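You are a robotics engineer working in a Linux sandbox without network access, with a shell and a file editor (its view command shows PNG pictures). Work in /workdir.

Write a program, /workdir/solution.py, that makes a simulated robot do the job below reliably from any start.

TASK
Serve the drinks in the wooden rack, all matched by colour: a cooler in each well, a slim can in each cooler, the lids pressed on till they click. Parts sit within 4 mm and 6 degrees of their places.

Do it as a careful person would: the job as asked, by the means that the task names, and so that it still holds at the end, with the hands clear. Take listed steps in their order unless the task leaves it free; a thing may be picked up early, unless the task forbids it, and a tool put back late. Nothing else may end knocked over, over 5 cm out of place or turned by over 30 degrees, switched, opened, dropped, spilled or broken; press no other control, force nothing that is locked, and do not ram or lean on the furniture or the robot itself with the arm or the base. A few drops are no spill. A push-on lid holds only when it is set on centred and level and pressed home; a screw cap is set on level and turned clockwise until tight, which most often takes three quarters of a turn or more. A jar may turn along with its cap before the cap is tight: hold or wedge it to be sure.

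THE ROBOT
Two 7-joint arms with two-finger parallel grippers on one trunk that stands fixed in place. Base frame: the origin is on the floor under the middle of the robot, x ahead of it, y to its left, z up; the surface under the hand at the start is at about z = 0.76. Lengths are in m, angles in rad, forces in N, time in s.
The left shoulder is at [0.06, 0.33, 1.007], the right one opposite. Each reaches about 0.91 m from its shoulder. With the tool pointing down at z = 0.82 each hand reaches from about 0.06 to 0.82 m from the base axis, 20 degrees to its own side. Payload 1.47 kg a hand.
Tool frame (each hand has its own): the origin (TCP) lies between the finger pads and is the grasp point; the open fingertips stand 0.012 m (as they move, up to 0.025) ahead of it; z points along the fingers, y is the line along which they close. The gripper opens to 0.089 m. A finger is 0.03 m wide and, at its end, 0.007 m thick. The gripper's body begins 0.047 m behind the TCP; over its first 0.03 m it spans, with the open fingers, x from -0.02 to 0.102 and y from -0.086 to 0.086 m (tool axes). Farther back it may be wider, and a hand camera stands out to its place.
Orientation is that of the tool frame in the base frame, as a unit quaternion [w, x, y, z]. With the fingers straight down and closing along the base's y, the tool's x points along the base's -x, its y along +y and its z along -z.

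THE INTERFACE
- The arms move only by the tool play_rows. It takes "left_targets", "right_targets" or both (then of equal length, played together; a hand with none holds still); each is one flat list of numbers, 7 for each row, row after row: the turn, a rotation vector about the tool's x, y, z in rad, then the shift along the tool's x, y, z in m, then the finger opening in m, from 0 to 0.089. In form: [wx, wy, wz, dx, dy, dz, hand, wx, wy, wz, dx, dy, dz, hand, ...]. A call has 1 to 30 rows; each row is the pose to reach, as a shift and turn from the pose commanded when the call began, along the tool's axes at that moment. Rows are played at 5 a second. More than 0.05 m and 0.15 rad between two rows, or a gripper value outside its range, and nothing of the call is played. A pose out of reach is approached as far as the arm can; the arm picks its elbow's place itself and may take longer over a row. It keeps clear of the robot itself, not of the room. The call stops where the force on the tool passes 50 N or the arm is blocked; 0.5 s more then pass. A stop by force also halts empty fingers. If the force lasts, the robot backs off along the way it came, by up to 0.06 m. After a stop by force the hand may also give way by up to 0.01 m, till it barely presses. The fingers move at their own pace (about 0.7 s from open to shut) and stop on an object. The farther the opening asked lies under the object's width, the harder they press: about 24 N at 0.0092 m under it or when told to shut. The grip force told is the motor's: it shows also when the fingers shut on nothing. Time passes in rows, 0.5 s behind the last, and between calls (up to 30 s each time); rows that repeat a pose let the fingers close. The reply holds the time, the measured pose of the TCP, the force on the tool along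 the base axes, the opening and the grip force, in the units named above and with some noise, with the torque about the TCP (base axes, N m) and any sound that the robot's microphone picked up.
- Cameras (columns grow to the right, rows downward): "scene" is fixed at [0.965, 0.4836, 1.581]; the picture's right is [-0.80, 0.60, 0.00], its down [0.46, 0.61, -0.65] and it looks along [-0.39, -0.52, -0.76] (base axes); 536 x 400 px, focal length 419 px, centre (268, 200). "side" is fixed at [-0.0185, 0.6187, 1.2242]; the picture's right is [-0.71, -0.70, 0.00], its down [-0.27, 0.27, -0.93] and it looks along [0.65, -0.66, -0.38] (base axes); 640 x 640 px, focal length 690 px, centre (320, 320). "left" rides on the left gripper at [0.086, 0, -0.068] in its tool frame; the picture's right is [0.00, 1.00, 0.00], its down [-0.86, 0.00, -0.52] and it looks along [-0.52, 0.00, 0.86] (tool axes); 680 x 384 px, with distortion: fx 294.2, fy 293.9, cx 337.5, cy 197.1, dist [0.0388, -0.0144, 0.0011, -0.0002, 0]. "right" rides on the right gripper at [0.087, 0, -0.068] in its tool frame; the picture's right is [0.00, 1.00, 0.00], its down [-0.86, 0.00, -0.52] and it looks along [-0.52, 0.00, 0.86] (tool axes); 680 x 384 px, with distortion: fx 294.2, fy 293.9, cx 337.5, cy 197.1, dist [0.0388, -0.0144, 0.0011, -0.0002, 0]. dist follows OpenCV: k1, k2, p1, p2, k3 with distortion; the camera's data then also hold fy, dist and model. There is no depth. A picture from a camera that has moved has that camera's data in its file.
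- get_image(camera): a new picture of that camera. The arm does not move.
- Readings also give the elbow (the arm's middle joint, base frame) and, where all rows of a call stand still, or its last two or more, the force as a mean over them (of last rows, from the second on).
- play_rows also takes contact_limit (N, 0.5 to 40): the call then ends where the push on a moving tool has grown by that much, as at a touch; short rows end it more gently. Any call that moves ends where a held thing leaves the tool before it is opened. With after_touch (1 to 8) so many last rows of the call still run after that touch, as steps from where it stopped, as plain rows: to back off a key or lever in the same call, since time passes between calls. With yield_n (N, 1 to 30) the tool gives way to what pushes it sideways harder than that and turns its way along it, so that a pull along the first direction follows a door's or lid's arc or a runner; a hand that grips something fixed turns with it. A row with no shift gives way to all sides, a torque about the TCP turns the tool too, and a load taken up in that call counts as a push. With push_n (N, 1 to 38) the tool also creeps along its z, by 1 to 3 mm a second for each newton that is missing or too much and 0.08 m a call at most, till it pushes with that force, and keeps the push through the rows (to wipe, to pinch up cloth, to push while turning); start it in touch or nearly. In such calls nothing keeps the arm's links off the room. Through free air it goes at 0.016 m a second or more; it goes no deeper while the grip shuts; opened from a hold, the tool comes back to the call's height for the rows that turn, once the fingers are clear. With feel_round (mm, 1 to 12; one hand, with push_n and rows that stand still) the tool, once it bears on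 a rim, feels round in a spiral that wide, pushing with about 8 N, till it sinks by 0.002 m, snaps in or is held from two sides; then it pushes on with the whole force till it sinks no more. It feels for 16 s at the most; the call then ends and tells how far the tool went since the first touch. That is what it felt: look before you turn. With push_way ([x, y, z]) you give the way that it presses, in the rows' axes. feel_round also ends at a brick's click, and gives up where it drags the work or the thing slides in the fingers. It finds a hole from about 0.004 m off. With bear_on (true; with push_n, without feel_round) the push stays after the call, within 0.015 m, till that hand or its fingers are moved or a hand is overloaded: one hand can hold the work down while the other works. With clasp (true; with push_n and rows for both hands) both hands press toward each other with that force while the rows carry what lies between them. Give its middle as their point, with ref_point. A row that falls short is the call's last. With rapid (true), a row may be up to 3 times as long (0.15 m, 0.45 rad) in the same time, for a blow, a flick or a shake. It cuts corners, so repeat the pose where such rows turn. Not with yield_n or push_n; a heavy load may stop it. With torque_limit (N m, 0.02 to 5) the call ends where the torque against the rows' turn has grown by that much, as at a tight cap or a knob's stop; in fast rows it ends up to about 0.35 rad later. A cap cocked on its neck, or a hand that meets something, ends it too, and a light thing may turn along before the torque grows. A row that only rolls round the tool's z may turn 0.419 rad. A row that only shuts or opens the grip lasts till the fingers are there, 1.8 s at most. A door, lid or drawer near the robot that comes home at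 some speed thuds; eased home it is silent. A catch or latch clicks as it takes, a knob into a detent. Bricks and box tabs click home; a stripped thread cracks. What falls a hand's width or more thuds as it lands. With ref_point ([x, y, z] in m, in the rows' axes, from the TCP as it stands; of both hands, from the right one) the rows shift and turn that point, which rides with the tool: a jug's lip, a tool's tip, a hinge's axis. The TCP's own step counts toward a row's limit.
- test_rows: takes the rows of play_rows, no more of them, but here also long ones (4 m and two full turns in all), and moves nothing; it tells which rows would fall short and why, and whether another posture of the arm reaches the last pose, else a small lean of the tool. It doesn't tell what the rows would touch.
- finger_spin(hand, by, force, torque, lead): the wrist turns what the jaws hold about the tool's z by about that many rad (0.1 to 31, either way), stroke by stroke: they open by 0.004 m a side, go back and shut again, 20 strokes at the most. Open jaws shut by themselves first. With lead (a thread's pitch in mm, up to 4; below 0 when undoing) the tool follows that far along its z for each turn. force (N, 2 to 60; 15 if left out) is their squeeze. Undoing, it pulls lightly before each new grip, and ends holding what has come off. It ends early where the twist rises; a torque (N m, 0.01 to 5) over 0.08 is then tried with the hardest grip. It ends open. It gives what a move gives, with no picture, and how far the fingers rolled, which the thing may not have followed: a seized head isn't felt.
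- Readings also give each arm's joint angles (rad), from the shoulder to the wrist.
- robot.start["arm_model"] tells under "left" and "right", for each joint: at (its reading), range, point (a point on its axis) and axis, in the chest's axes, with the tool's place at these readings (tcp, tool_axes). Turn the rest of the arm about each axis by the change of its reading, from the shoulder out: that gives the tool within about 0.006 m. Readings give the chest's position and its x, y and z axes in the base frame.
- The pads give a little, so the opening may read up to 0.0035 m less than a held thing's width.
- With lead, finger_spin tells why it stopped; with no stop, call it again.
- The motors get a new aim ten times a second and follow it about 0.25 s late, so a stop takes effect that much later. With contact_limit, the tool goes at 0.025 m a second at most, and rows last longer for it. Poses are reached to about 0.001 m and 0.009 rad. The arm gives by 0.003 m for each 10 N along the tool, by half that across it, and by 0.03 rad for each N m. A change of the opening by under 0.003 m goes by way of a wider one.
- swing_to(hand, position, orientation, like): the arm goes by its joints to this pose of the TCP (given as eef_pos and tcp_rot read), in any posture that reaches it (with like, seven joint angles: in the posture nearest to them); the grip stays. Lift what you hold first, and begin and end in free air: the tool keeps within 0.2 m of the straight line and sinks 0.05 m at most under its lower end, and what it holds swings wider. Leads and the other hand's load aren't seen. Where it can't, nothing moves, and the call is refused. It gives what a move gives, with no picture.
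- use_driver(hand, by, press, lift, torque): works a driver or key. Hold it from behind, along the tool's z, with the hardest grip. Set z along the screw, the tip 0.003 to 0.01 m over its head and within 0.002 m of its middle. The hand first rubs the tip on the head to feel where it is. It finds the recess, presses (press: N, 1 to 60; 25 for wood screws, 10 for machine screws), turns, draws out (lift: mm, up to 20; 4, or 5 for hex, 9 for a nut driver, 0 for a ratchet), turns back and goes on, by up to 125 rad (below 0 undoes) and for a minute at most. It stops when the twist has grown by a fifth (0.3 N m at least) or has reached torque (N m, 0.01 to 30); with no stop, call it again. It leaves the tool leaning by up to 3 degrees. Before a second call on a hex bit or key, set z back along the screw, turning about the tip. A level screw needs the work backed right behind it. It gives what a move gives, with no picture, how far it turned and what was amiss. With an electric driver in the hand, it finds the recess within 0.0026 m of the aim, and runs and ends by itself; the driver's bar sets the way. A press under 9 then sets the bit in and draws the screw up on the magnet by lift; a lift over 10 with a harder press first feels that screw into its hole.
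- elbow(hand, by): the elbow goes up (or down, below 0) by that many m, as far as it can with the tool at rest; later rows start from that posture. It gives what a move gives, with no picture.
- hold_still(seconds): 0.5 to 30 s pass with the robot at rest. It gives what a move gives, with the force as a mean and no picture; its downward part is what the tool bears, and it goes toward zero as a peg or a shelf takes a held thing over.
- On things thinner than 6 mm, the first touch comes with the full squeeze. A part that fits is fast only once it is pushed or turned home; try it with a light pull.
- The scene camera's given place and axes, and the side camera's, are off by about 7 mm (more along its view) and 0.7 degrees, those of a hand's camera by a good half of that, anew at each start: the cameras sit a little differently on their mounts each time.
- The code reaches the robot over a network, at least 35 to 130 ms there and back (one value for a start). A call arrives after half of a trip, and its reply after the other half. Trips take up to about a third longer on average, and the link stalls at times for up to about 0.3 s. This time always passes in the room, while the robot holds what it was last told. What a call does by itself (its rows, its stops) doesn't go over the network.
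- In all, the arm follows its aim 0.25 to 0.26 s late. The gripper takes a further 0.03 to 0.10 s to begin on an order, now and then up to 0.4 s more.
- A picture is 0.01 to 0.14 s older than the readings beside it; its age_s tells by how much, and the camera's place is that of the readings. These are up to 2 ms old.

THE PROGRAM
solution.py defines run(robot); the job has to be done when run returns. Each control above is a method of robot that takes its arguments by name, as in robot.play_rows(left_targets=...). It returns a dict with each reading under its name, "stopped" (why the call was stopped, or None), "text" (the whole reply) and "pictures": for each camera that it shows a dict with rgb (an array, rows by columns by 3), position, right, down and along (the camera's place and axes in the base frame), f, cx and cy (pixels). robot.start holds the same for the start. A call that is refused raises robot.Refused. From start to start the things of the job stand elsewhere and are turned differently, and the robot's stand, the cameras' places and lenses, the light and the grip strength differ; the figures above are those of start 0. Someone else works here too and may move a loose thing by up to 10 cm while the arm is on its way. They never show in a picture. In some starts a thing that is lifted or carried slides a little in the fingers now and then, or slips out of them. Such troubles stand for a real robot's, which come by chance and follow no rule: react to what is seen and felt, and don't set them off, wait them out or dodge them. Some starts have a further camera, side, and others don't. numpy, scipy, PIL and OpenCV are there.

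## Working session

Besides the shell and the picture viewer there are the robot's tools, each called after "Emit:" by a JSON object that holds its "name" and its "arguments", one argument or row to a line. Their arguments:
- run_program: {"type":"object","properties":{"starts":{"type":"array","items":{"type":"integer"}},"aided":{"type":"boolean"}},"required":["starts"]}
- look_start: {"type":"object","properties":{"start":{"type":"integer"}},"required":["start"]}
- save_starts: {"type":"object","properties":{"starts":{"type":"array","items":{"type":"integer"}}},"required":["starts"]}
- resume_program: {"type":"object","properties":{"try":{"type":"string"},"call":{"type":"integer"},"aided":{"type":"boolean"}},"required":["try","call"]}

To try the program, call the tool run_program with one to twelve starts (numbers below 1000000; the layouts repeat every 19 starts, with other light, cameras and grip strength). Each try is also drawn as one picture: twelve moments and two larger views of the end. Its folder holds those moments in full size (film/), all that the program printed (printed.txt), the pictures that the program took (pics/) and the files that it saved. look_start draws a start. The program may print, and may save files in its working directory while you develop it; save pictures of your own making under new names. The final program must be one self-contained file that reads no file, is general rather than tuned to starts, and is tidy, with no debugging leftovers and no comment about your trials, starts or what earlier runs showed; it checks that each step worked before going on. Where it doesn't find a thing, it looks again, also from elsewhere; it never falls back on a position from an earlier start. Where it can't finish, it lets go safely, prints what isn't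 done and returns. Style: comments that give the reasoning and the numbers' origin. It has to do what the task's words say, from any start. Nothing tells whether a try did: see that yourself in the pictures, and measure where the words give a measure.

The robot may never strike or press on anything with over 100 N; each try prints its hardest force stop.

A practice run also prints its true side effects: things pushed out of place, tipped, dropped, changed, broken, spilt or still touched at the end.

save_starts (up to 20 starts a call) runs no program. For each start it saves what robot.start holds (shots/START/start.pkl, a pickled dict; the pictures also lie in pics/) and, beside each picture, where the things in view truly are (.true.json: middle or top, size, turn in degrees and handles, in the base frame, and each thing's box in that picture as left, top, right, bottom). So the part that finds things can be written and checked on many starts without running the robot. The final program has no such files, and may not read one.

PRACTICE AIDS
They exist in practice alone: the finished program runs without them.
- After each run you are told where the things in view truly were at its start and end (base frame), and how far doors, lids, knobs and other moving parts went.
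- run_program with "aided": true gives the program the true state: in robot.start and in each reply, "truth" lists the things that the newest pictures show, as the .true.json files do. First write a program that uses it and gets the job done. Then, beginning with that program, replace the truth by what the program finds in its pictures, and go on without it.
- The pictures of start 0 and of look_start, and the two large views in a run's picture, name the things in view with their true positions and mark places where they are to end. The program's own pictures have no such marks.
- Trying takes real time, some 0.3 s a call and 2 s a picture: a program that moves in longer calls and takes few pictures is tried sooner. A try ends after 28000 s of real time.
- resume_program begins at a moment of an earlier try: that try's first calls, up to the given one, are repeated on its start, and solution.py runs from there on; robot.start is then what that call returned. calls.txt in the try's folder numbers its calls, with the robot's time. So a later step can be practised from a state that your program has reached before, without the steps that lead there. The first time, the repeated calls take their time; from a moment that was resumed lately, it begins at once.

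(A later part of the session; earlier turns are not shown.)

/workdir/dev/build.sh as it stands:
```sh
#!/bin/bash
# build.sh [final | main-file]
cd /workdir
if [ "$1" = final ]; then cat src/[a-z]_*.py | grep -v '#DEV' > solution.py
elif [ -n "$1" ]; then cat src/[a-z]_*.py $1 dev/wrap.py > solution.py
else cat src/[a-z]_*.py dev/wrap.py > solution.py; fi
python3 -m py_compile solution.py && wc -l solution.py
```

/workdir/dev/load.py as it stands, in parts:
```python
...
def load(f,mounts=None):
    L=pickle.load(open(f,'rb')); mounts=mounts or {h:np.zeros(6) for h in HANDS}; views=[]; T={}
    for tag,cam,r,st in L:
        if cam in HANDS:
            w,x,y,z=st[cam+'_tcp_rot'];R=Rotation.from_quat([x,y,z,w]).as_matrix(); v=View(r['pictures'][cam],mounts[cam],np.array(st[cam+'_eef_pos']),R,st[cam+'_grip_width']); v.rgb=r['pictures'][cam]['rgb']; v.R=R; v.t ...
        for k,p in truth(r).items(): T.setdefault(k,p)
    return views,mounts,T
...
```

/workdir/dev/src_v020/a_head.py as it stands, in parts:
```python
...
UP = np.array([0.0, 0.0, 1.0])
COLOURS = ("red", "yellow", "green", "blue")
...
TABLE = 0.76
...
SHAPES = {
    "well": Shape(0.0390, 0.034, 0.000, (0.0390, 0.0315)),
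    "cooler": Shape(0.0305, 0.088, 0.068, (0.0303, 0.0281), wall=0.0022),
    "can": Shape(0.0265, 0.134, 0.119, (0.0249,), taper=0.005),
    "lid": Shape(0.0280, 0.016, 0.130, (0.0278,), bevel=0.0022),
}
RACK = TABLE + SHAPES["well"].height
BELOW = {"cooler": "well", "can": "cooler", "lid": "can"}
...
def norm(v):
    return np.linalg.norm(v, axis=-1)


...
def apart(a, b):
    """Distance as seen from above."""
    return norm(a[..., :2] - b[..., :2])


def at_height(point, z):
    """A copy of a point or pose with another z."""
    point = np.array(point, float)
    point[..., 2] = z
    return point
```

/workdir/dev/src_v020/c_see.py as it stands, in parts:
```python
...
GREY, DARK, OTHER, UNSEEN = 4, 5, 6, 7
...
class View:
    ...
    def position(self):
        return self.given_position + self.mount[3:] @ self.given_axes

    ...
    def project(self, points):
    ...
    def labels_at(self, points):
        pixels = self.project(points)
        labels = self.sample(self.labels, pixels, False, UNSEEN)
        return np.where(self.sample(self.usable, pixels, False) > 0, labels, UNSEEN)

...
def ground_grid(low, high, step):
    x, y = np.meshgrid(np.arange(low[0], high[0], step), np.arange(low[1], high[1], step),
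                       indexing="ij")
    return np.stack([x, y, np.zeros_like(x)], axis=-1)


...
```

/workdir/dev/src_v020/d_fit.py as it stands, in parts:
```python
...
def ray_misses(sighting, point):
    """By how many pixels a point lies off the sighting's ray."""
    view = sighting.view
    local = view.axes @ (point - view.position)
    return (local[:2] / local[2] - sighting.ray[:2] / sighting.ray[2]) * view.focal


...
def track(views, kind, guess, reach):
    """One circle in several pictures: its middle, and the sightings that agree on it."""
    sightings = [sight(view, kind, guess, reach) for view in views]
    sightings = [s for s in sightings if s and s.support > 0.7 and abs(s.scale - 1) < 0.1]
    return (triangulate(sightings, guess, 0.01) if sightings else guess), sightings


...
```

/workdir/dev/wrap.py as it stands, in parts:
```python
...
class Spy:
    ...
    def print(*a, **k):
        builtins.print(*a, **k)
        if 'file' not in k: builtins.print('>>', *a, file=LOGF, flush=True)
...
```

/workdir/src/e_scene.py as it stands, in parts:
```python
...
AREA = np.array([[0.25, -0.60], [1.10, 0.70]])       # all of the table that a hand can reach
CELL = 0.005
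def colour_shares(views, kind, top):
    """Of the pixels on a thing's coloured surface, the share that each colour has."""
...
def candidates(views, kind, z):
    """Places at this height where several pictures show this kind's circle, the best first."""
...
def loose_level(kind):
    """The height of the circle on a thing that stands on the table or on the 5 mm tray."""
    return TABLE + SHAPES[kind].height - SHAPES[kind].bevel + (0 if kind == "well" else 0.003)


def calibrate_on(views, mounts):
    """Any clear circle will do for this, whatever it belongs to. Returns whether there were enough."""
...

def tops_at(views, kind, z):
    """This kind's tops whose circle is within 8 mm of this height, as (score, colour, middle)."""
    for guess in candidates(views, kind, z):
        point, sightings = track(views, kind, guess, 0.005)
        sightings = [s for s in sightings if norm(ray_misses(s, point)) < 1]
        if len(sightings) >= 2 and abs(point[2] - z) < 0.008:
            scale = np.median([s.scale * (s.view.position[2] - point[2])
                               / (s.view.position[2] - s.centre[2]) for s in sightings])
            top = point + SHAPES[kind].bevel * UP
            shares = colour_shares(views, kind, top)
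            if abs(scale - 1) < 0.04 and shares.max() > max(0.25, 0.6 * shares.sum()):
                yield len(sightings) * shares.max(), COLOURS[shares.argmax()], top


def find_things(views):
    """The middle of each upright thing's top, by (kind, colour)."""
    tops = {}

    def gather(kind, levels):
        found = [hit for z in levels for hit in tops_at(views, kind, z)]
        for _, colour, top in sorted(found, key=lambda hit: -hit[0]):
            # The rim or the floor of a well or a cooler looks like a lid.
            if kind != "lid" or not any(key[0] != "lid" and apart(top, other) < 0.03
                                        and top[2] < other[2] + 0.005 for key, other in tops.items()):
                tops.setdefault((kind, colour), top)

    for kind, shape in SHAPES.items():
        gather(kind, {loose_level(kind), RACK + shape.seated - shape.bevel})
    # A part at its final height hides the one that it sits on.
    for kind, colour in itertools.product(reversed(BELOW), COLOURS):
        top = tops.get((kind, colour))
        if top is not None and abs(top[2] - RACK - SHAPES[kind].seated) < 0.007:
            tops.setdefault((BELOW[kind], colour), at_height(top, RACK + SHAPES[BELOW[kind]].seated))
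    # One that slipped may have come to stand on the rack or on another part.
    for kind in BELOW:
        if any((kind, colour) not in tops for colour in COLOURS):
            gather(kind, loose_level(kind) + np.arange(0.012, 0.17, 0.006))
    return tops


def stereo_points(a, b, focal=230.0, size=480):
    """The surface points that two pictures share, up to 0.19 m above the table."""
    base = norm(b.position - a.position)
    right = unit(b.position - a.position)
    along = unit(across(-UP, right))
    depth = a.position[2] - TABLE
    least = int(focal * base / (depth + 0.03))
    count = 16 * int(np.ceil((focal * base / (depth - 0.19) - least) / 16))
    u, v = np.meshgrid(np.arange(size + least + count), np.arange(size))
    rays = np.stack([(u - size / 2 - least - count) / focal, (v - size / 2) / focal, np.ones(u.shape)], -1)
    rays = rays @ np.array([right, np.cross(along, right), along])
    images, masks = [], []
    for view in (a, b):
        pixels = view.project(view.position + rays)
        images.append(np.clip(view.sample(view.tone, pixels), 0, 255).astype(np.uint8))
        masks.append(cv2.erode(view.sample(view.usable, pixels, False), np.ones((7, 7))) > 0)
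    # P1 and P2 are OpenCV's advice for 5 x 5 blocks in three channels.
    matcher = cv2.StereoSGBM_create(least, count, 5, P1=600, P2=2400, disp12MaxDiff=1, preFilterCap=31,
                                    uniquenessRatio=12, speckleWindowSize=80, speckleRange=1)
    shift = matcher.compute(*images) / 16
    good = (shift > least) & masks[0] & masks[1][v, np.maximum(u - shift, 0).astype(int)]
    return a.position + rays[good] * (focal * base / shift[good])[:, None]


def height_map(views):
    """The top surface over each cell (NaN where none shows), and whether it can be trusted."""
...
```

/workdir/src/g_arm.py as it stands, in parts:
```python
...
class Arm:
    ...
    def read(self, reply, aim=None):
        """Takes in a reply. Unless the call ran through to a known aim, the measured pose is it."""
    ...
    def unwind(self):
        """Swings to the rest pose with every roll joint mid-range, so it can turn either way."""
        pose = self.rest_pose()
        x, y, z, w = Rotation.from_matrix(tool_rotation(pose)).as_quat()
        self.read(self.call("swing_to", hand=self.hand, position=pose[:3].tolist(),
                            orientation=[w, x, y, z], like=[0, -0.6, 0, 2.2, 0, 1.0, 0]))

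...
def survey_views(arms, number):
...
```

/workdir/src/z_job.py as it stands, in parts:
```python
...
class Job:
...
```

```bash
cd /workdir; grep -h "^DROP" runs/020*/log.txt | cut -c1-260 | cat -n | grep -vE "tilt [0-3] pic" ; grep -c DROP runs/020*/log.txt; cat dev/mont.py
```

```text
     5	DROP blue can 15 24 foot [ 639.8 -147.   912.4] -> blue can [ 251. -113.   45.] tilt 110 pic 76
     6	DROP green can 20 25 foot [ 734.  -104.   947.7] -> green can [591. -69. 804.] tilt 108 pic 81
     7	DROP yellow can 11 29 foot [581.6 128.3 947.6] -> yellow can [663. 114. 792.] tilt 90 pic 86
    12	DROP blue can 9 29 foot [640.5  71.8 947.8] -> blue can [702. 125. 802.] tilt 79 pic 67
    13	DROP green can 22 25 foot [ 749.9 -173.8  947.4] -> green can [ 778. -192.  863.] tilt 28; blue cooler [ 792. -241.  823.] tilt 13 pic 72
    14	DROP red can 12 18 foot [ 638.2 -122.6  911.8] -> red can [ 521. -211.  787.] tilt 90 pic 77
    20	DROP blue cooler 4 23 foot [873.   23.  870.7] -> blue cooler [904. 105. 790.] tilt 90 pic 60
    21	DROP green can 16 22 foot [706.6 -83.4 912.1] -> red can [609.  61. 792.] tilt 90; yellow can [487. 176. 791.] tilt 96; green can [771.  58. 792.] tilt 90 pic 65
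    23	DROP red cooler 17 26 foot [610.9  38.3 944.8] -> red cooler [593.  50. 916.] tilt 54 pic 37
    24	DROP green cooler 15 24 foot [690.9  68.  944. ] -> green cooler [732.  25. 796.] tilt 87 pic 42
    25	DROP yellow cooler 3 23 foot [863.   42.8 839.5] -> yellow cooler [905. 113. 790.] tilt 90 pic 47
    26	DROP blue can 21 29 foot [ 712.  -127.   948.9] -> red can [641. 113. 792.] tilt 90; blue can [764.  67. 794.] tilt 93 pic 52
    27	DROP green cooler 14 24 foot [667.1 107.  944.6] -> green cooler [649. 228. 795.] tilt 90 pic 27
    28	DROP red cooler 14 26 foot [576.1 115.4 944.3] -> red cooler [  702. -1168.    30.] tilt 90 pic 32
    30	DROP yellow cooler 20 28 foot [613.1 -95.7 944.1] -> yellow cooler [ 565. -115.  789.] tilt 90 pic 47
    31	DROP blue can 12 29 foot [647.7  95.8 947.2] -> blue can [659. 199. 792.] tilt 90 pic 52
    36	DROP blue can 15 26 foot [696.3 -38.2 912.2] -> blue can [711.  85. 792.] tilt 90 pic 72
    37	DROP yellow can 14 25 foot [513.4 -87.9 912.9] -> yellow can [ 512. -158.  787.] tilt 90 pic 77
runs/020_start300/log.txt:7
runs/020_start301/log.txt:9
runs/020_start302/log.txt:5
runs/020_start303/log.txt:5
runs/020_start304/log.txt:5
runs/020_start305/log.txt:6
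import pickle, sys, numpy as np, cv2
# mont.py run i j k ... : montage of logged pictures (gamma lifted); crop with C=1
import os
L=pickle.load(open(f'/workdir/runs/{sys.argv[1]}/log.pkl','rb'))
ims=[]
for i in map(int,sys.argv[2:]):
    tag,cam,r,st=L[i]; im=r['pictures'][cam]['rgb']
    im=im[:,120:560] if cam in('left','right') and os.environ.get('C') else im
    W=440 if os.environ.get('C') else 680
    out=np.zeros((384,W,3),np.uint8); im=im[:384,:W]; out[:im.shape[0],:im.shape[1]]=((im/255.)**0.65*255)
    cv2.putText(out,f'{i} {cam}',(5,15),0,0.5,(255,255,255)); ims.append(out)
n=3 if os.environ.get('C') else 2
while len(ims)%n: ims.append(ims[0]*0)
cv2.imwrite('/workdir/dev/a.png',np.vstack([np.hstack(ims[i:i+n]) for i in range(0,len(ims),n)])[...,::-1])
```

```bash
cd /workdir; python3 - <<'E'
import pickle, numpy as np, cv2
ims=[]
for run,i in (('020_start300',86),('020_start301',77),('020_start303',47),('020_start304',27),('020_start304',47),('020_start305',77)):
    L=pickle.load(open(f'runs/{run}/log.pkl','rb'))
    tag,cam,r,st=L[i]; im=r['pictures'][cam]['rgb']; out=((im/255.)**0.7*255).astype(np.uint8).copy()
    cv2.putText(out,f'{run} {i} {cam}',(5,15),0,0.5,(255,255,255)); ims.append(out)
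cv2.imwrite('dev/a.png',np.vstack([np.hstack(ims[i:i+2]) for i in range(0,6,2)])[...,::-1])
E
```

```text
(no output)
```

View /workdir/dev/a.png

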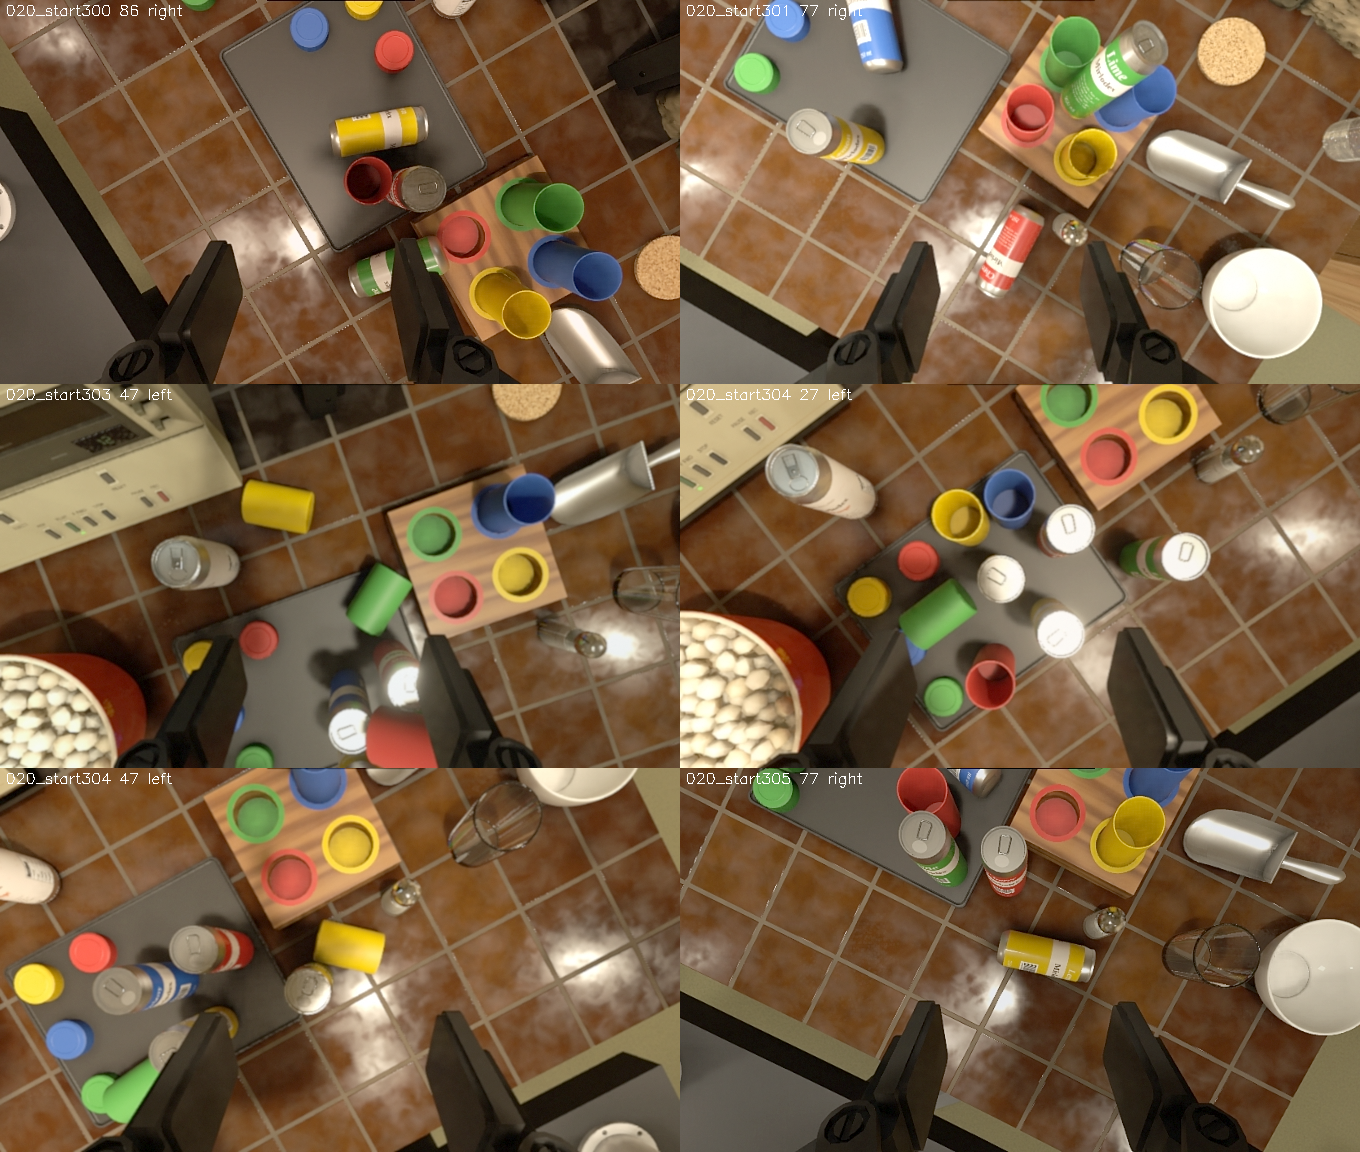

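```bash
cd /workdir; cat > dev/m_survey.py <<'E'


def run(robot):
    job = Job(robot)
    for arm in job.arms.values():
        arm.unwind()
    survey_views(list(job.arms.values()), 0)
E
bash dev/build.sh dev/m_survey.py; for s in 300 301 302 303 304 305; do echo $s $(tail -1 runs/020_start$s/calls.txt); grep -B1 "^DROP" runs/020_start$s/log.txt | grep -vE "^--" | paste - - | cut -c1-200 | grep -vE "tilt [0-3] pic"; done
```

```text
1426 solution.py
300 261 555.5 s get_image
233 pic 77 scene	DROP blue can 15 24 foot [ 639.8 -147.   912.4] -> blue can [ 251. -113.   45.] tilt 110 pic 76
247 pic 82 scene	DROP green can 20 25 foot [ 734.  -104.   947.7] -> green can [591. -69. 804.] tilt 108 pic 81
261 pic 87 scene	DROP yellow can 11 29 foot [581.6 128.3 947.6] -> yellow can [663. 114. 792.] tilt 90 pic 86
301 286 553.2 s get_image
194 pic 68 scene	DROP blue can 9 29 foot [640.5  71.8 947.8] -> blue can [702. 125. 802.] tilt 79 pic 67
208 pic 73 scene	DROP green can 22 25 foot [ 749.9 -173.8  947.4] -> green can [ 778. -192.  863.] tilt 28; blue cooler [ 792. -241.  823.] tilt 13 pic 72
222 pic 78 scene	DROP red can 12 18 foot [ 638.2 -122.6  911.8] -> red can [ 521. -211.  787.] tilt 90 pic 77
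302 199 406.5 s get_image
185 pic 61 scene	DROP blue cooler 4 23 foot [873.   23.  870.7] -> blue cooler [904. 105. 790.] tilt 90 pic 60
199 pic 66 scene	DROP green can 16 22 foot [706.6 -83.4 912.1] -> red can [609.  61. 792.] tilt 90; yellow can [487. 176. 791.] tilt 96; green can [771.  58. 792.] tilt 90 pic 65
303 143 289.9 s get_image
101 pic 38 scene	DROP red cooler 17 26 foot [610.9  38.3 944.8] -> red cooler [593.  50. 916.] tilt 54 pic 37
115 pic 43 scene	DROP green cooler 15 24 foot [690.9  68.  944. ] -> green cooler [732.  25. 796.] tilt 87 pic 42
129 pic 48 scene	DROP yellow cooler 3 23 foot [863.   42.8 839.5] -> yellow cooler [905. 113. 790.] tilt 90 pic 47
143 pic 53 scene	DROP blue can 21 29 foot [ 712.  -127.   948.9] -> red can [641. 113. 792.] tilt 90; blue can [764.  67. 794.] tilt 93 pic 52
304 144 287.4 s get_image
70 pic 28 scene	DROP green cooler 14 24 foot [667.1 107.  944.6] -> green cooler [649. 228. 795.] tilt 90 pic 27
84 pic 33 scene	DROP red cooler 14 26 foot [576.1 115.4 944.3] -> red cooler [  702. -1168.    30.] tilt 90 pic 32
130 pic 48 scene	DROP yellow cooler 20 28 foot [613.1 -95.7 944.1] -> yellow cooler [ 565. -115.  789.] tilt 90 pic 47
144 pic 53 scene	DROP blue can 12 29 foot [647.7  95.8 947.2] -> blue can [659. 199. 792.] tilt 90 pic 52
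305 234 492.9 s get_image
93 pic 36 scene	DROP green cooler 15 23 foot [694.3  71.6 944.5] -> yellow cooler [759. 106. 809.] tilt 0; green cooler [602. 321. 798.] tilt 87; green lid [550. 298. 773.] tilt 0; blue lid [659. 305.
220 pic 73 scene	DROP blue can 15 26 foot [696.3 -38.2 912.2] -> blue can [711.  85. 792.] tilt 90 pic 72
234 pic 78 scene	DROP yellow can 14 25 foot [513.4 -87.9 912.9] -> yellow can [ 512. -158.  787.] tilt 90 pic 77
```

Emit:
{"name": "resume_program", "arguments": {
  "try": "runs/020_start304",
  "call": 144,
  "aided": true
}}

```text
start 304: the program ran to its end; ended at 355 s after 47 calls; force stops 0; side effects: drinks red cooler on the floor; drinks green cooler on the floor; drinks yellow cooler was dropped, not set down; drinks green cooler was dropped, not set down; drinks red cooler was dropped, not set down; drinks blue can was dropped, not set down; picture: runs/023_start304/film.png
truly, at the start (base frame, m): drinks rack middle [0.736, -0.138, 0.777], turned -91.0 degrees; red can cooler middle [0.549, 0.213, 0.809], turned -90.0 degrees; slim red can middle [0.64, 0.033, 0.832], turned -110.0 degrees; yellow can cooler middle [0.733, 0.122, 0.809], turned -90.0 degrees; slim yellow can middle [0.556, 0.106, 0.832], turned 5.0 degrees; green can cooler middle [0.641, 0.213, 0.809], turned -90.0 degrees; slim green can middle [0.545, -0.049, 0.827], turned -141.0 degrees; blue can cooler middle [0.732, 0.032, 0.809], turned -90.0 degrees; slim blue can middle [0.641, 0.123, 0.832], turned -68.0 degrees; red can lid middle [0.733, 0.212, 0.773], turned -90.0 degrees; yellow can lid middle [0.733, 0.302, 0.773], turned -90.0 degrees; green can lid middle [0.549, 0.303, 0.773], turned -90.0 degrees; blue can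 lid middle [0.641, 0.303, 0.773], turned -90.0 degrees; salt shaker middle [0.59, -0.21, 0.804], turned -90.0 degrees; tumbler middle [0.61, -0.35, 0.806], turned -90.0 degrees; serving tray middle [0.641, 0.168, 0.764], turned -90.0 degrees
truly, at the end (base frame, m): drinks rack middle [0.736, -0.138, 0.777], turned -91.0 degrees; red can cooler middle [0.812, -1.177, 0.03], turned 2.0 degrees; slim red can middle [0.641, 0.033, 0.832], turned -111.0 degrees; yellow can cooler middle [0.565, -0.115, 0.789], turned -42.0 degrees; slim yellow can middle [0.556, 0.106, 0.832], turned 5.0 degrees; green can cooler middle [0.132, 0.295, 0.03], turned -8.0 degrees; slim green can middle [0.545, -0.049, 0.827], turned -141.0 degrees; blue can cooler middle [0.783, -0.187, 0.818], turned -148.0 degrees; slim blue can middle [0.659, 0.199, 0.792], turned 27.0 degrees; red can lid middle [0.735, 0.212, 0.773], turned -90.0 degrees; yellow can lid middle [0.733, 0.302, 0.773], turned -90.0 degrees; green can lid middle [0.549, 0.303, 0.773], turned -90.0 degrees; blue can lid middle [0.642, 0.305, 0.773], turned -90.0 degrees; salt shaker middle [0.59, -0.21, 0.804], turned -90.0 degrees; tumbler middle [0.61, -0.35, 0.806], turned -90.0 degrees
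truly, parts that move: orange can ring pull turns from 0 (shut) to 100 (open) degrees: -0 at the start, -0 to -0 on the way, -0 at the end; cassette slot flap turns from 0 (shut) to 90 (open) degrees: -0 at the start, -0 to -0 on the way, -0 at the end; sound switch slides from 0 (shut) to 7 (open) mm: 0 at the start, 0 to 0 on the way, 0 at the end
```

Emit:
{"name": "resume_program", "arguments": {
  "try": "runs/020_start303",
  "call": 143,
  "aided": true
}}

```text
start 303: the program ran to its end; ended at 356 s after 47 calls; force stops 0; side effects: none; picture: runs/024_start303/film.png
truly, at the start (base frame, m): drinks rack middle [0.745, -0.13, 0.777], turned -90.0 degrees; red can cooler middle [0.548, 0.214, 0.809], turned -90.0 degrees; slim red can middle [0.641, 0.034, 0.832], turned -110.0 degrees; yellow can cooler middle [0.863, 0.043, 0.804], turned -77.0 degrees; slim yellow can middle [0.549, 0.124, 0.832], turned -96.0 degrees; green can cooler middle [0.64, 0.214, 0.809], turned -90.0 degrees; slim green can middle [0.549, 0.034, 0.832], turned -82.0 degrees; blue can cooler middle [0.733, 0.034, 0.809], turned -90.0 degrees; slim blue can middle [0.619, 0.111, 0.832], turned 1.0 degrees; red can lid middle [0.732, 0.214, 0.773], turned -90.0 degrees; yellow can lid middle [0.732, 0.304, 0.773], turned -90.0 degrees; green can lid middle [0.555, 0.286, 0.773], turned -2.0 degrees; blue can lid middle [0.64, 0.304, 0.773], turned -90.0 degrees; salt shaker middle [0.59, -0.21, 0.804], turned -90.0 degrees; serving tray middle [0.641, 0.169, 0.764], turned -90.0 degrees; tumbler middle [0.61, -0.35, 0.806], turned -90.0 degrees
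truly, at the end (base frame, m): drinks rack middle [0.745, -0.13, 0.777], turned -90.0 degrees; red can cooler middle [0.581, 0.076, 0.809], turned -115.0 degrees; slim red can middle [0.641, 0.113, 0.792], turned -178.0 degrees; yellow can cooler middle [0.91, 0.116, 0.789], turned -31.0 degrees; slim yellow can middle [0.549, 0.124, 0.832], turned -96.0 degrees; green can cooler middle [0.826, 0.088, 0.789], turned 26.0 degrees; slim green can middle [0.545, 0.03, 0.832], turned -85.0 degrees; blue can cooler middle [0.793, -0.178, 0.818], turned -142.0 degrees; slim blue can middle [0.764, 0.067, 0.794], turned -153.0 degrees; red can lid middle [0.732, 0.214, 0.773], turned -90.0 degrees; yellow can lid middle [0.732, 0.304, 0.773], turned -90.0 degrees; green can lid middle [0.555, 0.286, 0.773], turned -2.0 degrees; blue can lid middle [0.64, 0.304, 0.773], turned -90.0 degrees; salt shaker middle [0.59, -0.21, 0.804], turned -90.0 degrees; tumbler middle [0.61, -0.35, 0.806], turned -90.0 degrees
truly, parts that move: orange can ring pull turns from 0 (shut) to 100 (open) degrees: -0 at the start, -0 to -0 on the way, -0 at the end; cassette slot flap turns from 0 (shut) to 90 (open) degrees: -0 at the start, -0 to -0 on the way, -0 at the end; sound switch slides from 0 (shut) to 7 (open) mm: 0 at the start, 0 to 0 on the way, 0 at the end; repeat switch slides from 0 (shut) to 7 (open) mm: 0 at the start, 0 to 0 on the way, 0 at the end; key lock switch slides from 0 (shut) to 7 (open) mm: 0 at the start, 0 to 0 on the way, 0 at the end
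```

Emit:
{"name": "resume_program", "arguments": {
  "try": "runs/020_start305",
  "call": 234,
  "aided": true
}}

```text
start 305: the program ran to its end; ended at 561 s after 47 calls; force stops 0; side effects: drinks red cooler was dropped, not set down; drinks yellow can was dropped, not set down; drinks blue can was dropped, not set down; drinks green cooler was dropped, not set down; picture: runs/025_start305/film.png
truly, at the start (base frame, m): drinks rack middle [0.745, -0.13, 0.777], turned -90.0 degrees; red can cooler middle [0.563, 0.205, 0.809], turned -90.0 degrees; slim red can middle [0.59, -0.057, 0.827], turned -74.0 degrees; yellow can cooler middle [0.747, 0.115, 0.809], turned -90.0 degrees; slim yellow can middle [0.563, 0.115, 0.832], turned -96.0 degrees; green can cooler middle [0.655, 0.205, 0.809], turned -90.0 degrees; slim green can middle [0.563, 0.025, 0.832], turned -82.0 degrees; blue can cooler middle [0.747, 0.025, 0.809], turned -90.0 degrees; slim blue can middle [0.655, 0.115, 0.832], turned -68.0 degrees; red can lid middle [0.747, 0.205, 0.773], turned -90.0 degrees; yellow can lid middle [0.747, 0.295, 0.773], turned -90.0 degrees; green can lid middle [0.563, 0.295, 0.773], turned -90.0 degrees; blue can lid middle [0.655, 0.295, 0.773], turned -90.0 degrees; salt shaker middle [0.59, -0.21, 0.804], turned -90.0 degrees; tumbler middle [0.61, -0.35, 0.806], turned -90.0 degrees
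truly, at the end (base frame, m): drinks rack middle [0.745, -0.13, 0.777], turned -90.0 degrees; red can cooler middle [0.62, 0.069, 0.809], turned -109.0 degrees; slim red can middle [0.59, -0.057, 0.827], turned -74.0 degrees; yellow can cooler middle [0.698, -0.179, 0.818], turned -115.0 degrees; slim yellow can middle [0.512, -0.158, 0.787], turned -165.0 degrees; green can cooler middle [0.602, 0.321, 0.798], turned 12.0 degrees; slim green can middle [0.563, 0.025, 0.832], turned -82.0 degrees; blue can cooler middle [0.794, -0.179, 0.818], turned -148.0 degrees; slim blue can middle [0.711, 0.085, 0.792], turned -16.0 degrees; red can lid middle [0.747, 0.205, 0.773], turned -90.0 degrees; yellow can lid middle [0.747, 0.295, 0.773], turned -90.0 degrees; green can lid middle [0.55, 0.298, 0.773], turned -93.0 degrees; blue can lid middle [0.659, 0.305, 0.773], turned -91.0 degrees; salt shaker middle [0.59, -0.21, 0.804], turned -90.0 degrees; tumbler middle [0.61, -0.35, 0.806], turned -90.0 degrees
truly, parts that move: selector fifth input button slides from 0 (shut) to 3 (open) mm: -0 at the start, -0 to -0 on the way, -0 at the end; selector fourth input button slides from 0 (shut) to 3 (open) mm: -0 at the start, -0 to -0 on the way, -0 at the end; cassette slot flap turns from 0 (shut) to 90 (open) degrees: -0 at the start, -0 to -0 on the way, -0 at the end; television power button slides from 0 (shut) to 3 (open) mm: -0 at the start, -0 to -0 on the way, -0 at the end; recorder stop button slides from 0 (shut) to 2 (open) mm: -0 at the start, -0 to -0 on the way, -0 at the end; orange can ring pull turns from 0 (shut) to 100 (open) degrees: -0 at the start, -0 to -0 on the way, -0 at the end; key lock switch slides from 0 (shut) to 7 (open) mm: 0 at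 the start, 0 to 0 on the way, 0 at the end
```

Emit:
{"name": "resume_program", "arguments": {
  "try": "runs/020_start302",
  "call": 199,
  "aided": true
}}

```text
start 302: the program ran to its end; ended at 474 s after 47 calls; force stops 0; side effects: drinks red cooler was dropped, not set down; drinks green cooler was dropped, not set down; drinks green can was dropped, not set down; drinks yellow cooler was dropped, not set down; picture: runs/026_start302/film.png
truly, at the start (base frame, m): drinks rack middle [0.745, -0.13, 0.777], turned -90.0 degrees; red can cooler middle [0.563, 0.205, 0.809], turned -90.0 degrees; slim red can middle [0.655, 0.025, 0.832], turned -110.0 degrees; yellow can cooler middle [0.747, 0.115, 0.809], turned -90.0 degrees; slim yellow can middle [0.563, 0.115, 0.832], turned -96.0 degrees; green can cooler middle [0.655, 0.205, 0.809], turned -90.0 degrees; slim green can middle [0.545, 0.014, 0.832], turned 70.0 degrees; blue can cooler middle [0.877, 0.025, 0.804], turned 162.0 degrees; slim blue can middle [0.655, 0.115, 0.832], turned -68.0 degrees; red can lid middle [0.747, 0.205, 0.773], turned -90.0 degrees; yellow can lid middle [0.747, 0.295, 0.773], turned -90.0 degrees; green can lid middle [0.552, 0.299, 0.773], turned 89.0 degrees; blue can lid middle [0.655, 0.295, 0.773], turned -90.0 degrees; salt shaker middle [0.59, -0.21, 0.804], turned -90.0 degrees; tumbler middle [0.61, -0.35, 0.806], turned -90.0 degrees
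truly, at the end (base frame, m): drinks rack middle [0.745, -0.13, 0.777], turned -90.0 degrees; red can cooler middle [0.698, -0.083, 0.818], turned -60.0 degrees; slim red can middle [0.609, 0.061, 0.792], turned -151.0 degrees; yellow can cooler middle [0.698, -0.178, 0.818], turned -152.0 degrees; slim yellow can middle [0.487, 0.176, 0.791], turned -133.0 degrees; green can cooler middle [0.794, -0.082, 0.818], turned -1.0 degrees; slim green can middle [0.771, 0.058, 0.792], turned 180.0 degrees; blue can cooler middle [0.904, 0.105, 0.79], turned 159.0 degrees; slim blue can middle [0.661, 0.119, 0.832], turned -60.0 degrees; red can lid middle [0.747, 0.205, 0.773], turned -90.0 degrees; yellow can lid middle [0.747, 0.295, 0.773], turned -90.0 degrees; green can lid middle [0.552, 0.299, 0.773], turned 89.0 degrees; blue can lid middle [0.655, 0.295, 0.773], turned -90.0 degrees; salt shaker middle [0.59, -0.21, 0.804], turned -90.0 degrees; tumbler middle [0.61, -0.35, 0.806], turned -90.0 degrees
truly, parts that move: sound switch slides from 0 (shut) to 7 (open) mm: 0 at the start, 0 to 0 on the way, 0 at the end; repeat switch slides from 0 (shut) to 7 (open) mm: 0 at the start, 0 to 0 on the way, 0 at the end; key lock switch slides from 0 (shut) to 7 (open) mm: 0 at the start, 0 to 0 on the way, 0 at the end; orange can ring pull turns from 0 (shut) to 100 (open) degrees: -0 at the start, -0 to -0 on the way, -0 at the end; television power button slides from 0 (shut) to 3 (open) mm: -0 at the start, -0 to -0 on the way, -0 at the end; selector fifth input button slides from 0 (shut) to 3 (open) mm: -0 at the start, -0 to -0 on the way, -0 at the end; selector sixth input button slides from 0 (shut) to 3 (open) mm: -0 at the start, -0 to -0 on the way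, -0 at the end; cassette slot flap turns from 0 (shut) to 90 (open) degrees: -0 at the start, -0 to -0 on the way, -0 at the end
```

Emit:
{"name": "resume_program", "arguments": {
  "try": "runs/020_start301",
  "call": 222,
  "aided": true
}}

```text
start 301: the program ran to its end; ended at 498 s after 47 calls; force stops 0; side effects: drinks red can was dropped, not set down; drinks yellow cooler was dropped, not set down; drinks green can was dropped, not set down; drinks blue can was dropped, not set down; picture: runs/027_start301/film.png
truly, at the start (base frame, m): drinks rack middle [0.743, -0.183, 0.777], turned -94.0 degrees; red can cooler middle [0.549, 0.162, 0.809], turned -90.0 degrees; slim red can middle [0.641, -0.018, 0.832], turned -110.0 degrees; yellow can cooler middle [0.733, 0.072, 0.809], turned -90.0 degrees; slim yellow can middle [0.541, 0.058, 0.832], turned -5.0 degrees; green can cooler middle [0.641, 0.162, 0.809], turned -90.0 degrees; slim green can middle [0.556, -0.025, 0.832], turned 90.0 degrees; blue can cooler middle [0.733, -0.018, 0.809], turned -90.0 degrees; slim blue can middle [0.641, 0.072, 0.832], turned -68.0 degrees; red can lid middle [0.733, 0.162, 0.773], turned -90.0 degrees; yellow can lid middle [0.733, 0.252, 0.773], turned -90.0 degrees; green can lid middle [0.549, 0.252, 0.773], turned -90.0 degrees; blue can lid middle [0.641, 0.252, 0.773], turned -90.0 degrees; salt shaker middle [0.59, -0.26, 0.804], turned -90.0 degrees; serving tray middle [0.641, 0.117, 0.764], turned -90.0 degrees
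truly, at the end (base frame, m): drinks rack middle [0.743, -0.183, 0.777], turned -94.0 degrees; red can cooler middle [0.699, -0.132, 0.818], turned -137.0 degrees; slim red can middle [0.521, -0.211, 0.787], turned -86.0 degrees; yellow can cooler middle [0.693, -0.228, 0.818], turned -131.0 degrees; slim yellow can middle [0.541, 0.058, 0.832], turned -5.0 degrees; green can cooler middle [0.795, -0.138, 0.818], turned -78.0 degrees; slim green can middle [0.778, -0.192, 0.863], turned 64.0 degrees; blue can cooler middle [0.792, -0.241, 0.823], turned -151.0 degrees; slim blue can middle [0.702, 0.125, 0.802], turned -57.0 degrees; red can lid middle [0.736, 0.165, 0.773], turned -90.0 degrees; yellow can lid middle [0.733, 0.252, 0.773], turned -90.0 degrees; green can lid middle [0.549, 0.252, 0.773], turned -90.0 degrees; blue can lid middle [0.641, 0.252, 0.773], turned -90.0 degrees; salt shaker middle [0.595, -0.269, 0.804], turned -91.0 degrees; tumbler middle [0.61, -0.4, 0.806], turned -90.0 degrees
truly, parts that move: orange can ring pull turns from 0 (shut) to 100 (open) degrees: -0 at the start, -0 to -0 on the way, -0 at the end; recorder rewind button slides from 0 (shut) to 2 (open) mm: -0 at the start, -0 to -0 on the way, -0 at the end; cassette slot flap turns from 0 (shut) to 90 (open) degrees: -0 at the start, -0 to -0 on the way, -0 at the end; sound switch slides from 0 (shut) to 7 (open) mm: 0 at the start, 0 to 0 on the way, 0 at the end; repeat switch slides from 0 (shut) to 7 (open) mm: 0 at the start, 0 to 0 on the way, 0 at the end; television power button slides from 0 (shut) to 3 (open) mm: -0 at the start, -0 to -0 on the way, -0 at the end; tracking knob turns from -90 (shut) to 90 (open) degrees: -0 at the start, -0 to -0 on the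 way, -0 at the end
```

Emit:
{"name": "resume_program", "arguments": {
  "try": "runs/020_start300",
  "call": 261,
  "aided": true
}}

```text
start 300: the program ran to its end; ended at 623 s after 47 calls; force stops 0; side effects: drinks blue can on the floor; drinks yellow can was dropped, not set down; drinks green can was dropped, not set down; drinks blue can was dropped, not set down; drinks green cooler was dropped, not set down; drinks red cooler was dropped, not set down; picture: runs/028_start300/film.png
truly, at the start (base frame, m): drinks rack middle [0.745, -0.13, 0.777], turned -90.0 degrees; red can cooler middle [0.563, 0.278, 0.809], turned 117.0 degrees; slim red can middle [0.655, 0.025, 0.832], turned -110.0 degrees; yellow can cooler middle [0.747, 0.115, 0.809], turned -90.0 degrees; slim yellow can middle [0.578, 0.141, 0.832], turned -171.0 degrees; green can cooler middle [0.655, 0.205, 0.809], turned -90.0 degrees; slim green can middle [0.562, 0.043, 0.832], turned 18.0 degrees; blue can cooler middle [0.747, 0.025, 0.809], turned -90.0 degrees; slim blue can middle [0.655, 0.115, 0.832], turned -68.0 degrees; red can lid middle [0.747, 0.205, 0.773], turned -90.0 degrees; yellow can lid middle [0.747, 0.295, 0.773], turned -90.0 degrees; green can lid middle [0.541, 0.43, 0.768], turned 113.0 degrees; blue can lid middle [0.655, 0.295, 0.773], turned -90.0 degrees; salt shaker middle [0.59, -0.21, 0.804], turned -90.0 degrees; serving tray middle [0.655, 0.16, 0.764], turned -90.0 degrees; tumbler middle [0.61, -0.35, 0.806], turned -90.0 degrees
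truly, at the end (base frame, m): drinks rack middle [0.745, -0.13, 0.777], turned -90.0 degrees; red can cooler middle [0.612, 0.061, 0.809], turned 69.0 degrees; slim red can middle [0.655, 0.025, 0.832], turned -110.0 degrees; yellow can cooler middle [0.697, -0.178, 0.818], turned -13.0 degrees; slim yellow can middle [0.663, 0.114, 0.792], turned -110.0 degrees; green can cooler middle [0.794, -0.082, 0.818], turned -49.0 degrees; slim green can middle [0.591, -0.069, 0.804], turned 111.0 degrees; blue can cooler middle [0.794, -0.179, 0.818], turned -158.0 degrees; slim blue can middle [0.251, -0.116, 0.045], turned -12.0 degrees; red can lid middle [0.747, 0.205, 0.773], turned -90.0 degrees; yellow can lid middle [0.747, 0.295, 0.773], turned -90.0 degrees; green can lid middle [0.541, 0.43, 0.768], turned 113.0 degrees; blue can lid middle [0.655, 0.295, 0.773], turned -90.0 degrees; salt shaker middle [0.59, -0.21, 0.804], turned -90.0 degrees; tumbler middle [0.61, -0.35, 0.806], turned -90.0 degrees
truly, parts that move: orange can ring pull turns from 0 (shut) to 100 (open) degrees: -0 at the start, -0 to -0 on the way, -0 at the end; cassette slot flap turns from 0 (shut) to 90 (open) degrees: -0 at the start, -0 to -0 on the way, -0 at the end; key lock switch slides from 0 (shut) to 7 (open) mm: 0 at the start, 0 to 0 on the way, 0 at the end
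```

```bash
cd /workdir; ls runs/02[3-8]*/log.pkl; cat > dev/t20.py <<'E'
from load import *
import os
D={}
for f in sorted(glob.glob('/workdir/runs/02[3-8]*/log.pkl')):
    views,mounts,T=load(f); t=time.time()
    ok=calibrate_on(views,list(mounts.values())); tops=find_things(views); t1=time.time()-t; H,tr=height_map(views)
    full={}
    for v in views:
        for x in v.full or []:
            n=x['name'].split()
            if n[0]=='slim': full['can',n[1]]=x
            elif n[-1] in('cooler','lid'): full[n[-1],n[0]]=x
    print(f[14:26],ok,len(tops),'%.0fs'%t1,'missing',[(k,full[k]['tilt'] if k in full else None) for k in itertools.product(BELOW,COLOURS) if k not in tops],'wrong',[(k,p,full.get(k)) for k,p in tops.items() if k not in T or norm(p-T[k])>0.003])
    D[f]=({h:m.copy() for h,m in mounts.items()},tops,H,tr,full)
pickle.dump(D,open('/workdir/dev/fallen.pkl','wb'))
E
python3 dev/t20.py
```

```text
runs/023_start304/log.pkl
runs/024_start303/log.pkl
runs/025_start305/log.pkl
runs/026_start302/log.pkl
runs/027_start301/log.pkl
runs/028_start300/log.pkl
Still running in the background as job /tmp/bash_jobs.1000/010a1a59ae26 (pid 6728).
```

```bash
sleep 20; cat /tmp/bash_jobs.1000/010a1a59ae26/stdout; nproc; uptime
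```

```text
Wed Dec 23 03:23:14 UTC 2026
runs/023_start304/log.pkl
runs/024_start303/log.pkl
runs/025_start305/log.pkl
runs/026_start302/log.pkl
runs/027_start301/log.pkl
runs/028_start300/log.pkl
2
 03:33:39 up 10:04,  0 users,  load average: 1.01, 0.94, 0.55
```

```bash
cat /tmp/bash_jobs.1000/010a1a59ae26/stdout /tmp/bash_jobs.1000/010a1a59ae26/stderr | cut -c1-900
```

```text
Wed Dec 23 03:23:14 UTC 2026
runs/023_start304/log.pkl
runs/024_start303/log.pkl
runs/025_start305/log.pkl
runs/026_start302/log.pkl
runs/027_start301/log.pkl
runs/028_start300/log.pkl
023_start304 True 11 156s missing [(('cooler', 'red'), 90), (('cooler', 'yellow'), 90), (('cooler', 'green'), 90), (('can', 'green'), 0), (('can', 'blue'), 90)] wrong []
024_start303 True 12 149s missing [(('cooler', 'yellow'), 90), (('cooler', 'green'), 90), (('can', 'red'), 90), (('can', 'blue'), 93)] wrong []
025_start305 True 13 129s missing [(('cooler', 'green'), 87), (('can', 'yellow'), 90), (('can', 'blue'), 90)] wrong []
026_start302 True 13 136s missing [(('cooler', 'blue'), 90), (('can', 'red'), 90), (('can', 'green'), 90)] wrong [(('can', 'yellow'), array([ 0.71, -0.16,  0.93]), {'name': 'slim yellow can', 'centre': [0.487, 0.176, 0.791], 'size': [0.053, 0.053, 0.134], 'yaw': -133.0, 'tilt': 96, 'foot_top_z': [0.749, 0.834]})]
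027_start301 True 10 202s missing [(('cooler', 'blue'), 13), (('can', 'red'), 90), (('can', 'green'), 28), (('can', 'blue'), 79), (('lid', 'red'), 0)] wrong []
028_start300 True 13 77s missing [(('can', 'yellow'), 90), (('can', 'green'), 108), (('can', 'blue'), 110)] wrong []
```

```bash
cd /workdir; cat > dev/t21.py <<'E'
from load import *
D=pickle.load(open('/workdir/dev/fallen.pkl','rb'))
def show(f,kind,z,near):
    f=glob.glob(f'/workdir/runs/{f}*/log.pkl')[0]; views,_,T=load(f,D[f][0]); t=time.time()
    C=candidates(views,kind,z); print(f,kind,z,'%.1fs'%(time.time()-t),len(C))
    for g in C:
        if apart(g,np.array(near))<0.03:
            p,S=track(views,kind,g,0.005); S2=[s for s in S if norm(ray_misses(s,p))<1]
            print(' ',g,p*1000,len(S),len(S2),[round(s.support,2) for s in S2],colour_shares(views,kind,p))
    return views
v=show('023','can',loose_level('can'),(0.545,-0.049))
show('026','can',0.927,(0.71,-0.16)); show('026','can',0.933,(0.71,-0.16)); show('027','lid',loose_level('lid'),(0.736,0.165))
top=np.array([0.545,-0.049,0.894]); ims=[]
for x in v:
    c=x.project(top-0.02*UP).astype(int)
    if 50<c[0]<630 and 50<c[1]<334: ims.append(cv2.resize(x.rgb[c[1]-50:c[1]+50,c[0]-50:c[0]+50],None,fx=2,fy=2))
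while len(ims)%5: ims.append(ims[0]*0)
cv2.imwrite('/workdir/dev/a.png',np.vstack([np.hstack(ims[i:i+5]) for i in range(0,len(ims),5)])[...,::-1])
E
python3 dev/t21.py
```

```text
/workdir/runs/023_start304/log.pkl can 0.897 2.0s 8
  [ 0.54 -0.05  0.9 ] [544.49 -49.01 894.47] 10 10 [np.float64(0.78), np.float64(0.98), np.float64(0.74), np.float64(1.0), np.float64(1.0), np.float64(1.0), np.float64(1.0), np.float64(0.85), np.float64(1.0), np.float64(0.92)] [0.   0.35 0.37 0.  ]
/workdir/runs/026_start302/log.pkl can 0.927 2.2s 5
  [ 0.71 -0.16  0.93] [ 711.88 -161.98  925.27] 2 2 [np.float64(0.76), np.float64(0.92)] [0.   0.78 0.   0.05]
/workdir/runs/026_start302/log.pkl can 0.933 2.2s 4
/workdir/runs/027_start301/log.pkl lid 0.7768 2.1s 8
```

View /workdir/dev/a.png

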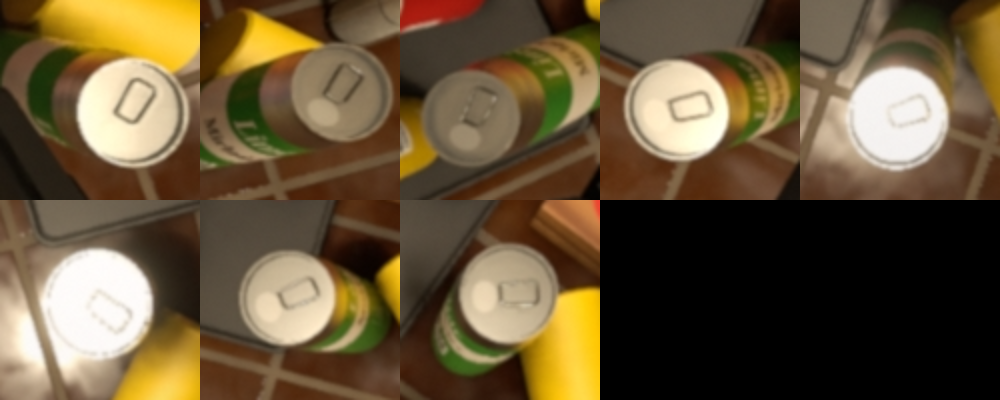

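```bash
cd /workdir/dev; python3 - <<'E'
s=open('../src/e_scene.py').read()
a=s.index('def tops_at('); b=s.index('def stereo_points')
s=s[:a]+'''def tops_at(views, kind, z):
    """This kind's tops whose circle is within 8 mm of this height: (middle, sightings, colour shares)."""
    for guess in candidates(views, kind, z):
        point, sightings = track(views, kind, guess, 0.005)
        sightings = [s for s in sightings if norm(ray_misses(s, point)) < 1]
        scales = [s.scale * (s.view.position[2] - point[2]) / (s.view.position[2] - s.centre[2])
                  for s in sightings]
        if sightings and abs(point[2] - z) < 0.008 and abs(np.median(scales) - 1) < 0.04:
            top = point + SHAPES[kind].bevel * UP
            yield top, len(sightings), colour_shares(views, kind, top)


def find_things(views):
    """The middle of each upright thing's top, by (kind, colour)."""
    tops = {}

    def gather(kind, levels, least_sightings):
        found = [hit for z in levels for hit in tops_at(views, kind, z) if hit[1] >= least_sightings]
        for top, _, shares in sorted(found, key=lambda hit: -hit[1] * hit[2].max()):
            # A can mirrors its neighbours, so the clearest tops get their colours first.
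            shares = shares * [(kind, colour) not in tops for colour in COLOURS]
            # The rim or the floor of a well or a cooler looks like a lid.
            known = any(apart(top, other) < 0.03 and top[2] < other[2] + 0.005
                        for key, other in tops.items() if kind in (key[0], "lid"))
            if not known and shares.max() > max(0.25, 0.6 * shares.sum()):
                tops[kind, COLOURS[shares.argmax()]] = top

    for kind, shape in SHAPES.items():
        gather(kind, {loose_level(kind), RACK + shape.seated - shape.bevel}, 2)
    # A part at its final height hides the one that it sits on.
    for kind, colour in itertools.product(reversed(BELOW), COLOURS):
        top = tops.get((kind, colour))
        if top is not None and abs(top[2] - RACK - SHAPES[kind].seated) < 0.007:
            tops.setdefault((BELOW[kind], colour), at_height(top, RACK + SHAPES[BELOW[kind]].seated))
    # One that slipped may have come to stand on the rack or on another part. So wide a search
    # needs more proof.
    for kind in BELOW:
        if any((kind, colour) not in tops for colour in COLOURS):
            gather(kind, loose_level(kind) + np.arange(0.012, 0.17, 0.01), 4)
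    return tops


'''+s[b:]
open('../src/e_scene.py','w').write(s)
E
cd ..; cat > dev/t22.py <<'E'
from load import *
D=pickle.load(open('/workdir/dev/fallen.pkl','rb')); ims=[]
for f,(mounts,tops,H,tr,full) in D.items():
    views,_,T=load(f,mounts); g=ground_grid(*AREA,CELL)
    lab=np.array([v.labels_at(at_height(g,TABLE+0.032)) for v in views])
    seen=(lab!=UNSEEN).sum(0)
    sh=np.stack([(lab==c).sum(0)/np.maximum(seen,4) for c in range(4)],-1)
    im=(np.clip(sh-0.3,0,1)/0.7)@np.array([[255,0,0],[255,255,0],[0,255,0],[60,60,255]])
    h=np.clip((np.nan_to_num(H,nan=TABLE)-TABLE)/0.1,0,1)[...,None]*np.ones(3)*255
    o=np.hstack([im[::-1,::-1][20:150,60:200],h[::-1,::-1][20:150,60:200]]); ims.append(cv2.resize(np.clip(o,0,255).astype(np.uint8),None,fx=2.5,fy=2.5,interpolation=0))
cv2.imwrite('/workdir/dev/a.png',np.vstack([np.hstack(ims[i:i+2]) for i in range(0,6,2)])[...,::-1])
E
python3 dev/t22.py
```

```text
(no output)
```

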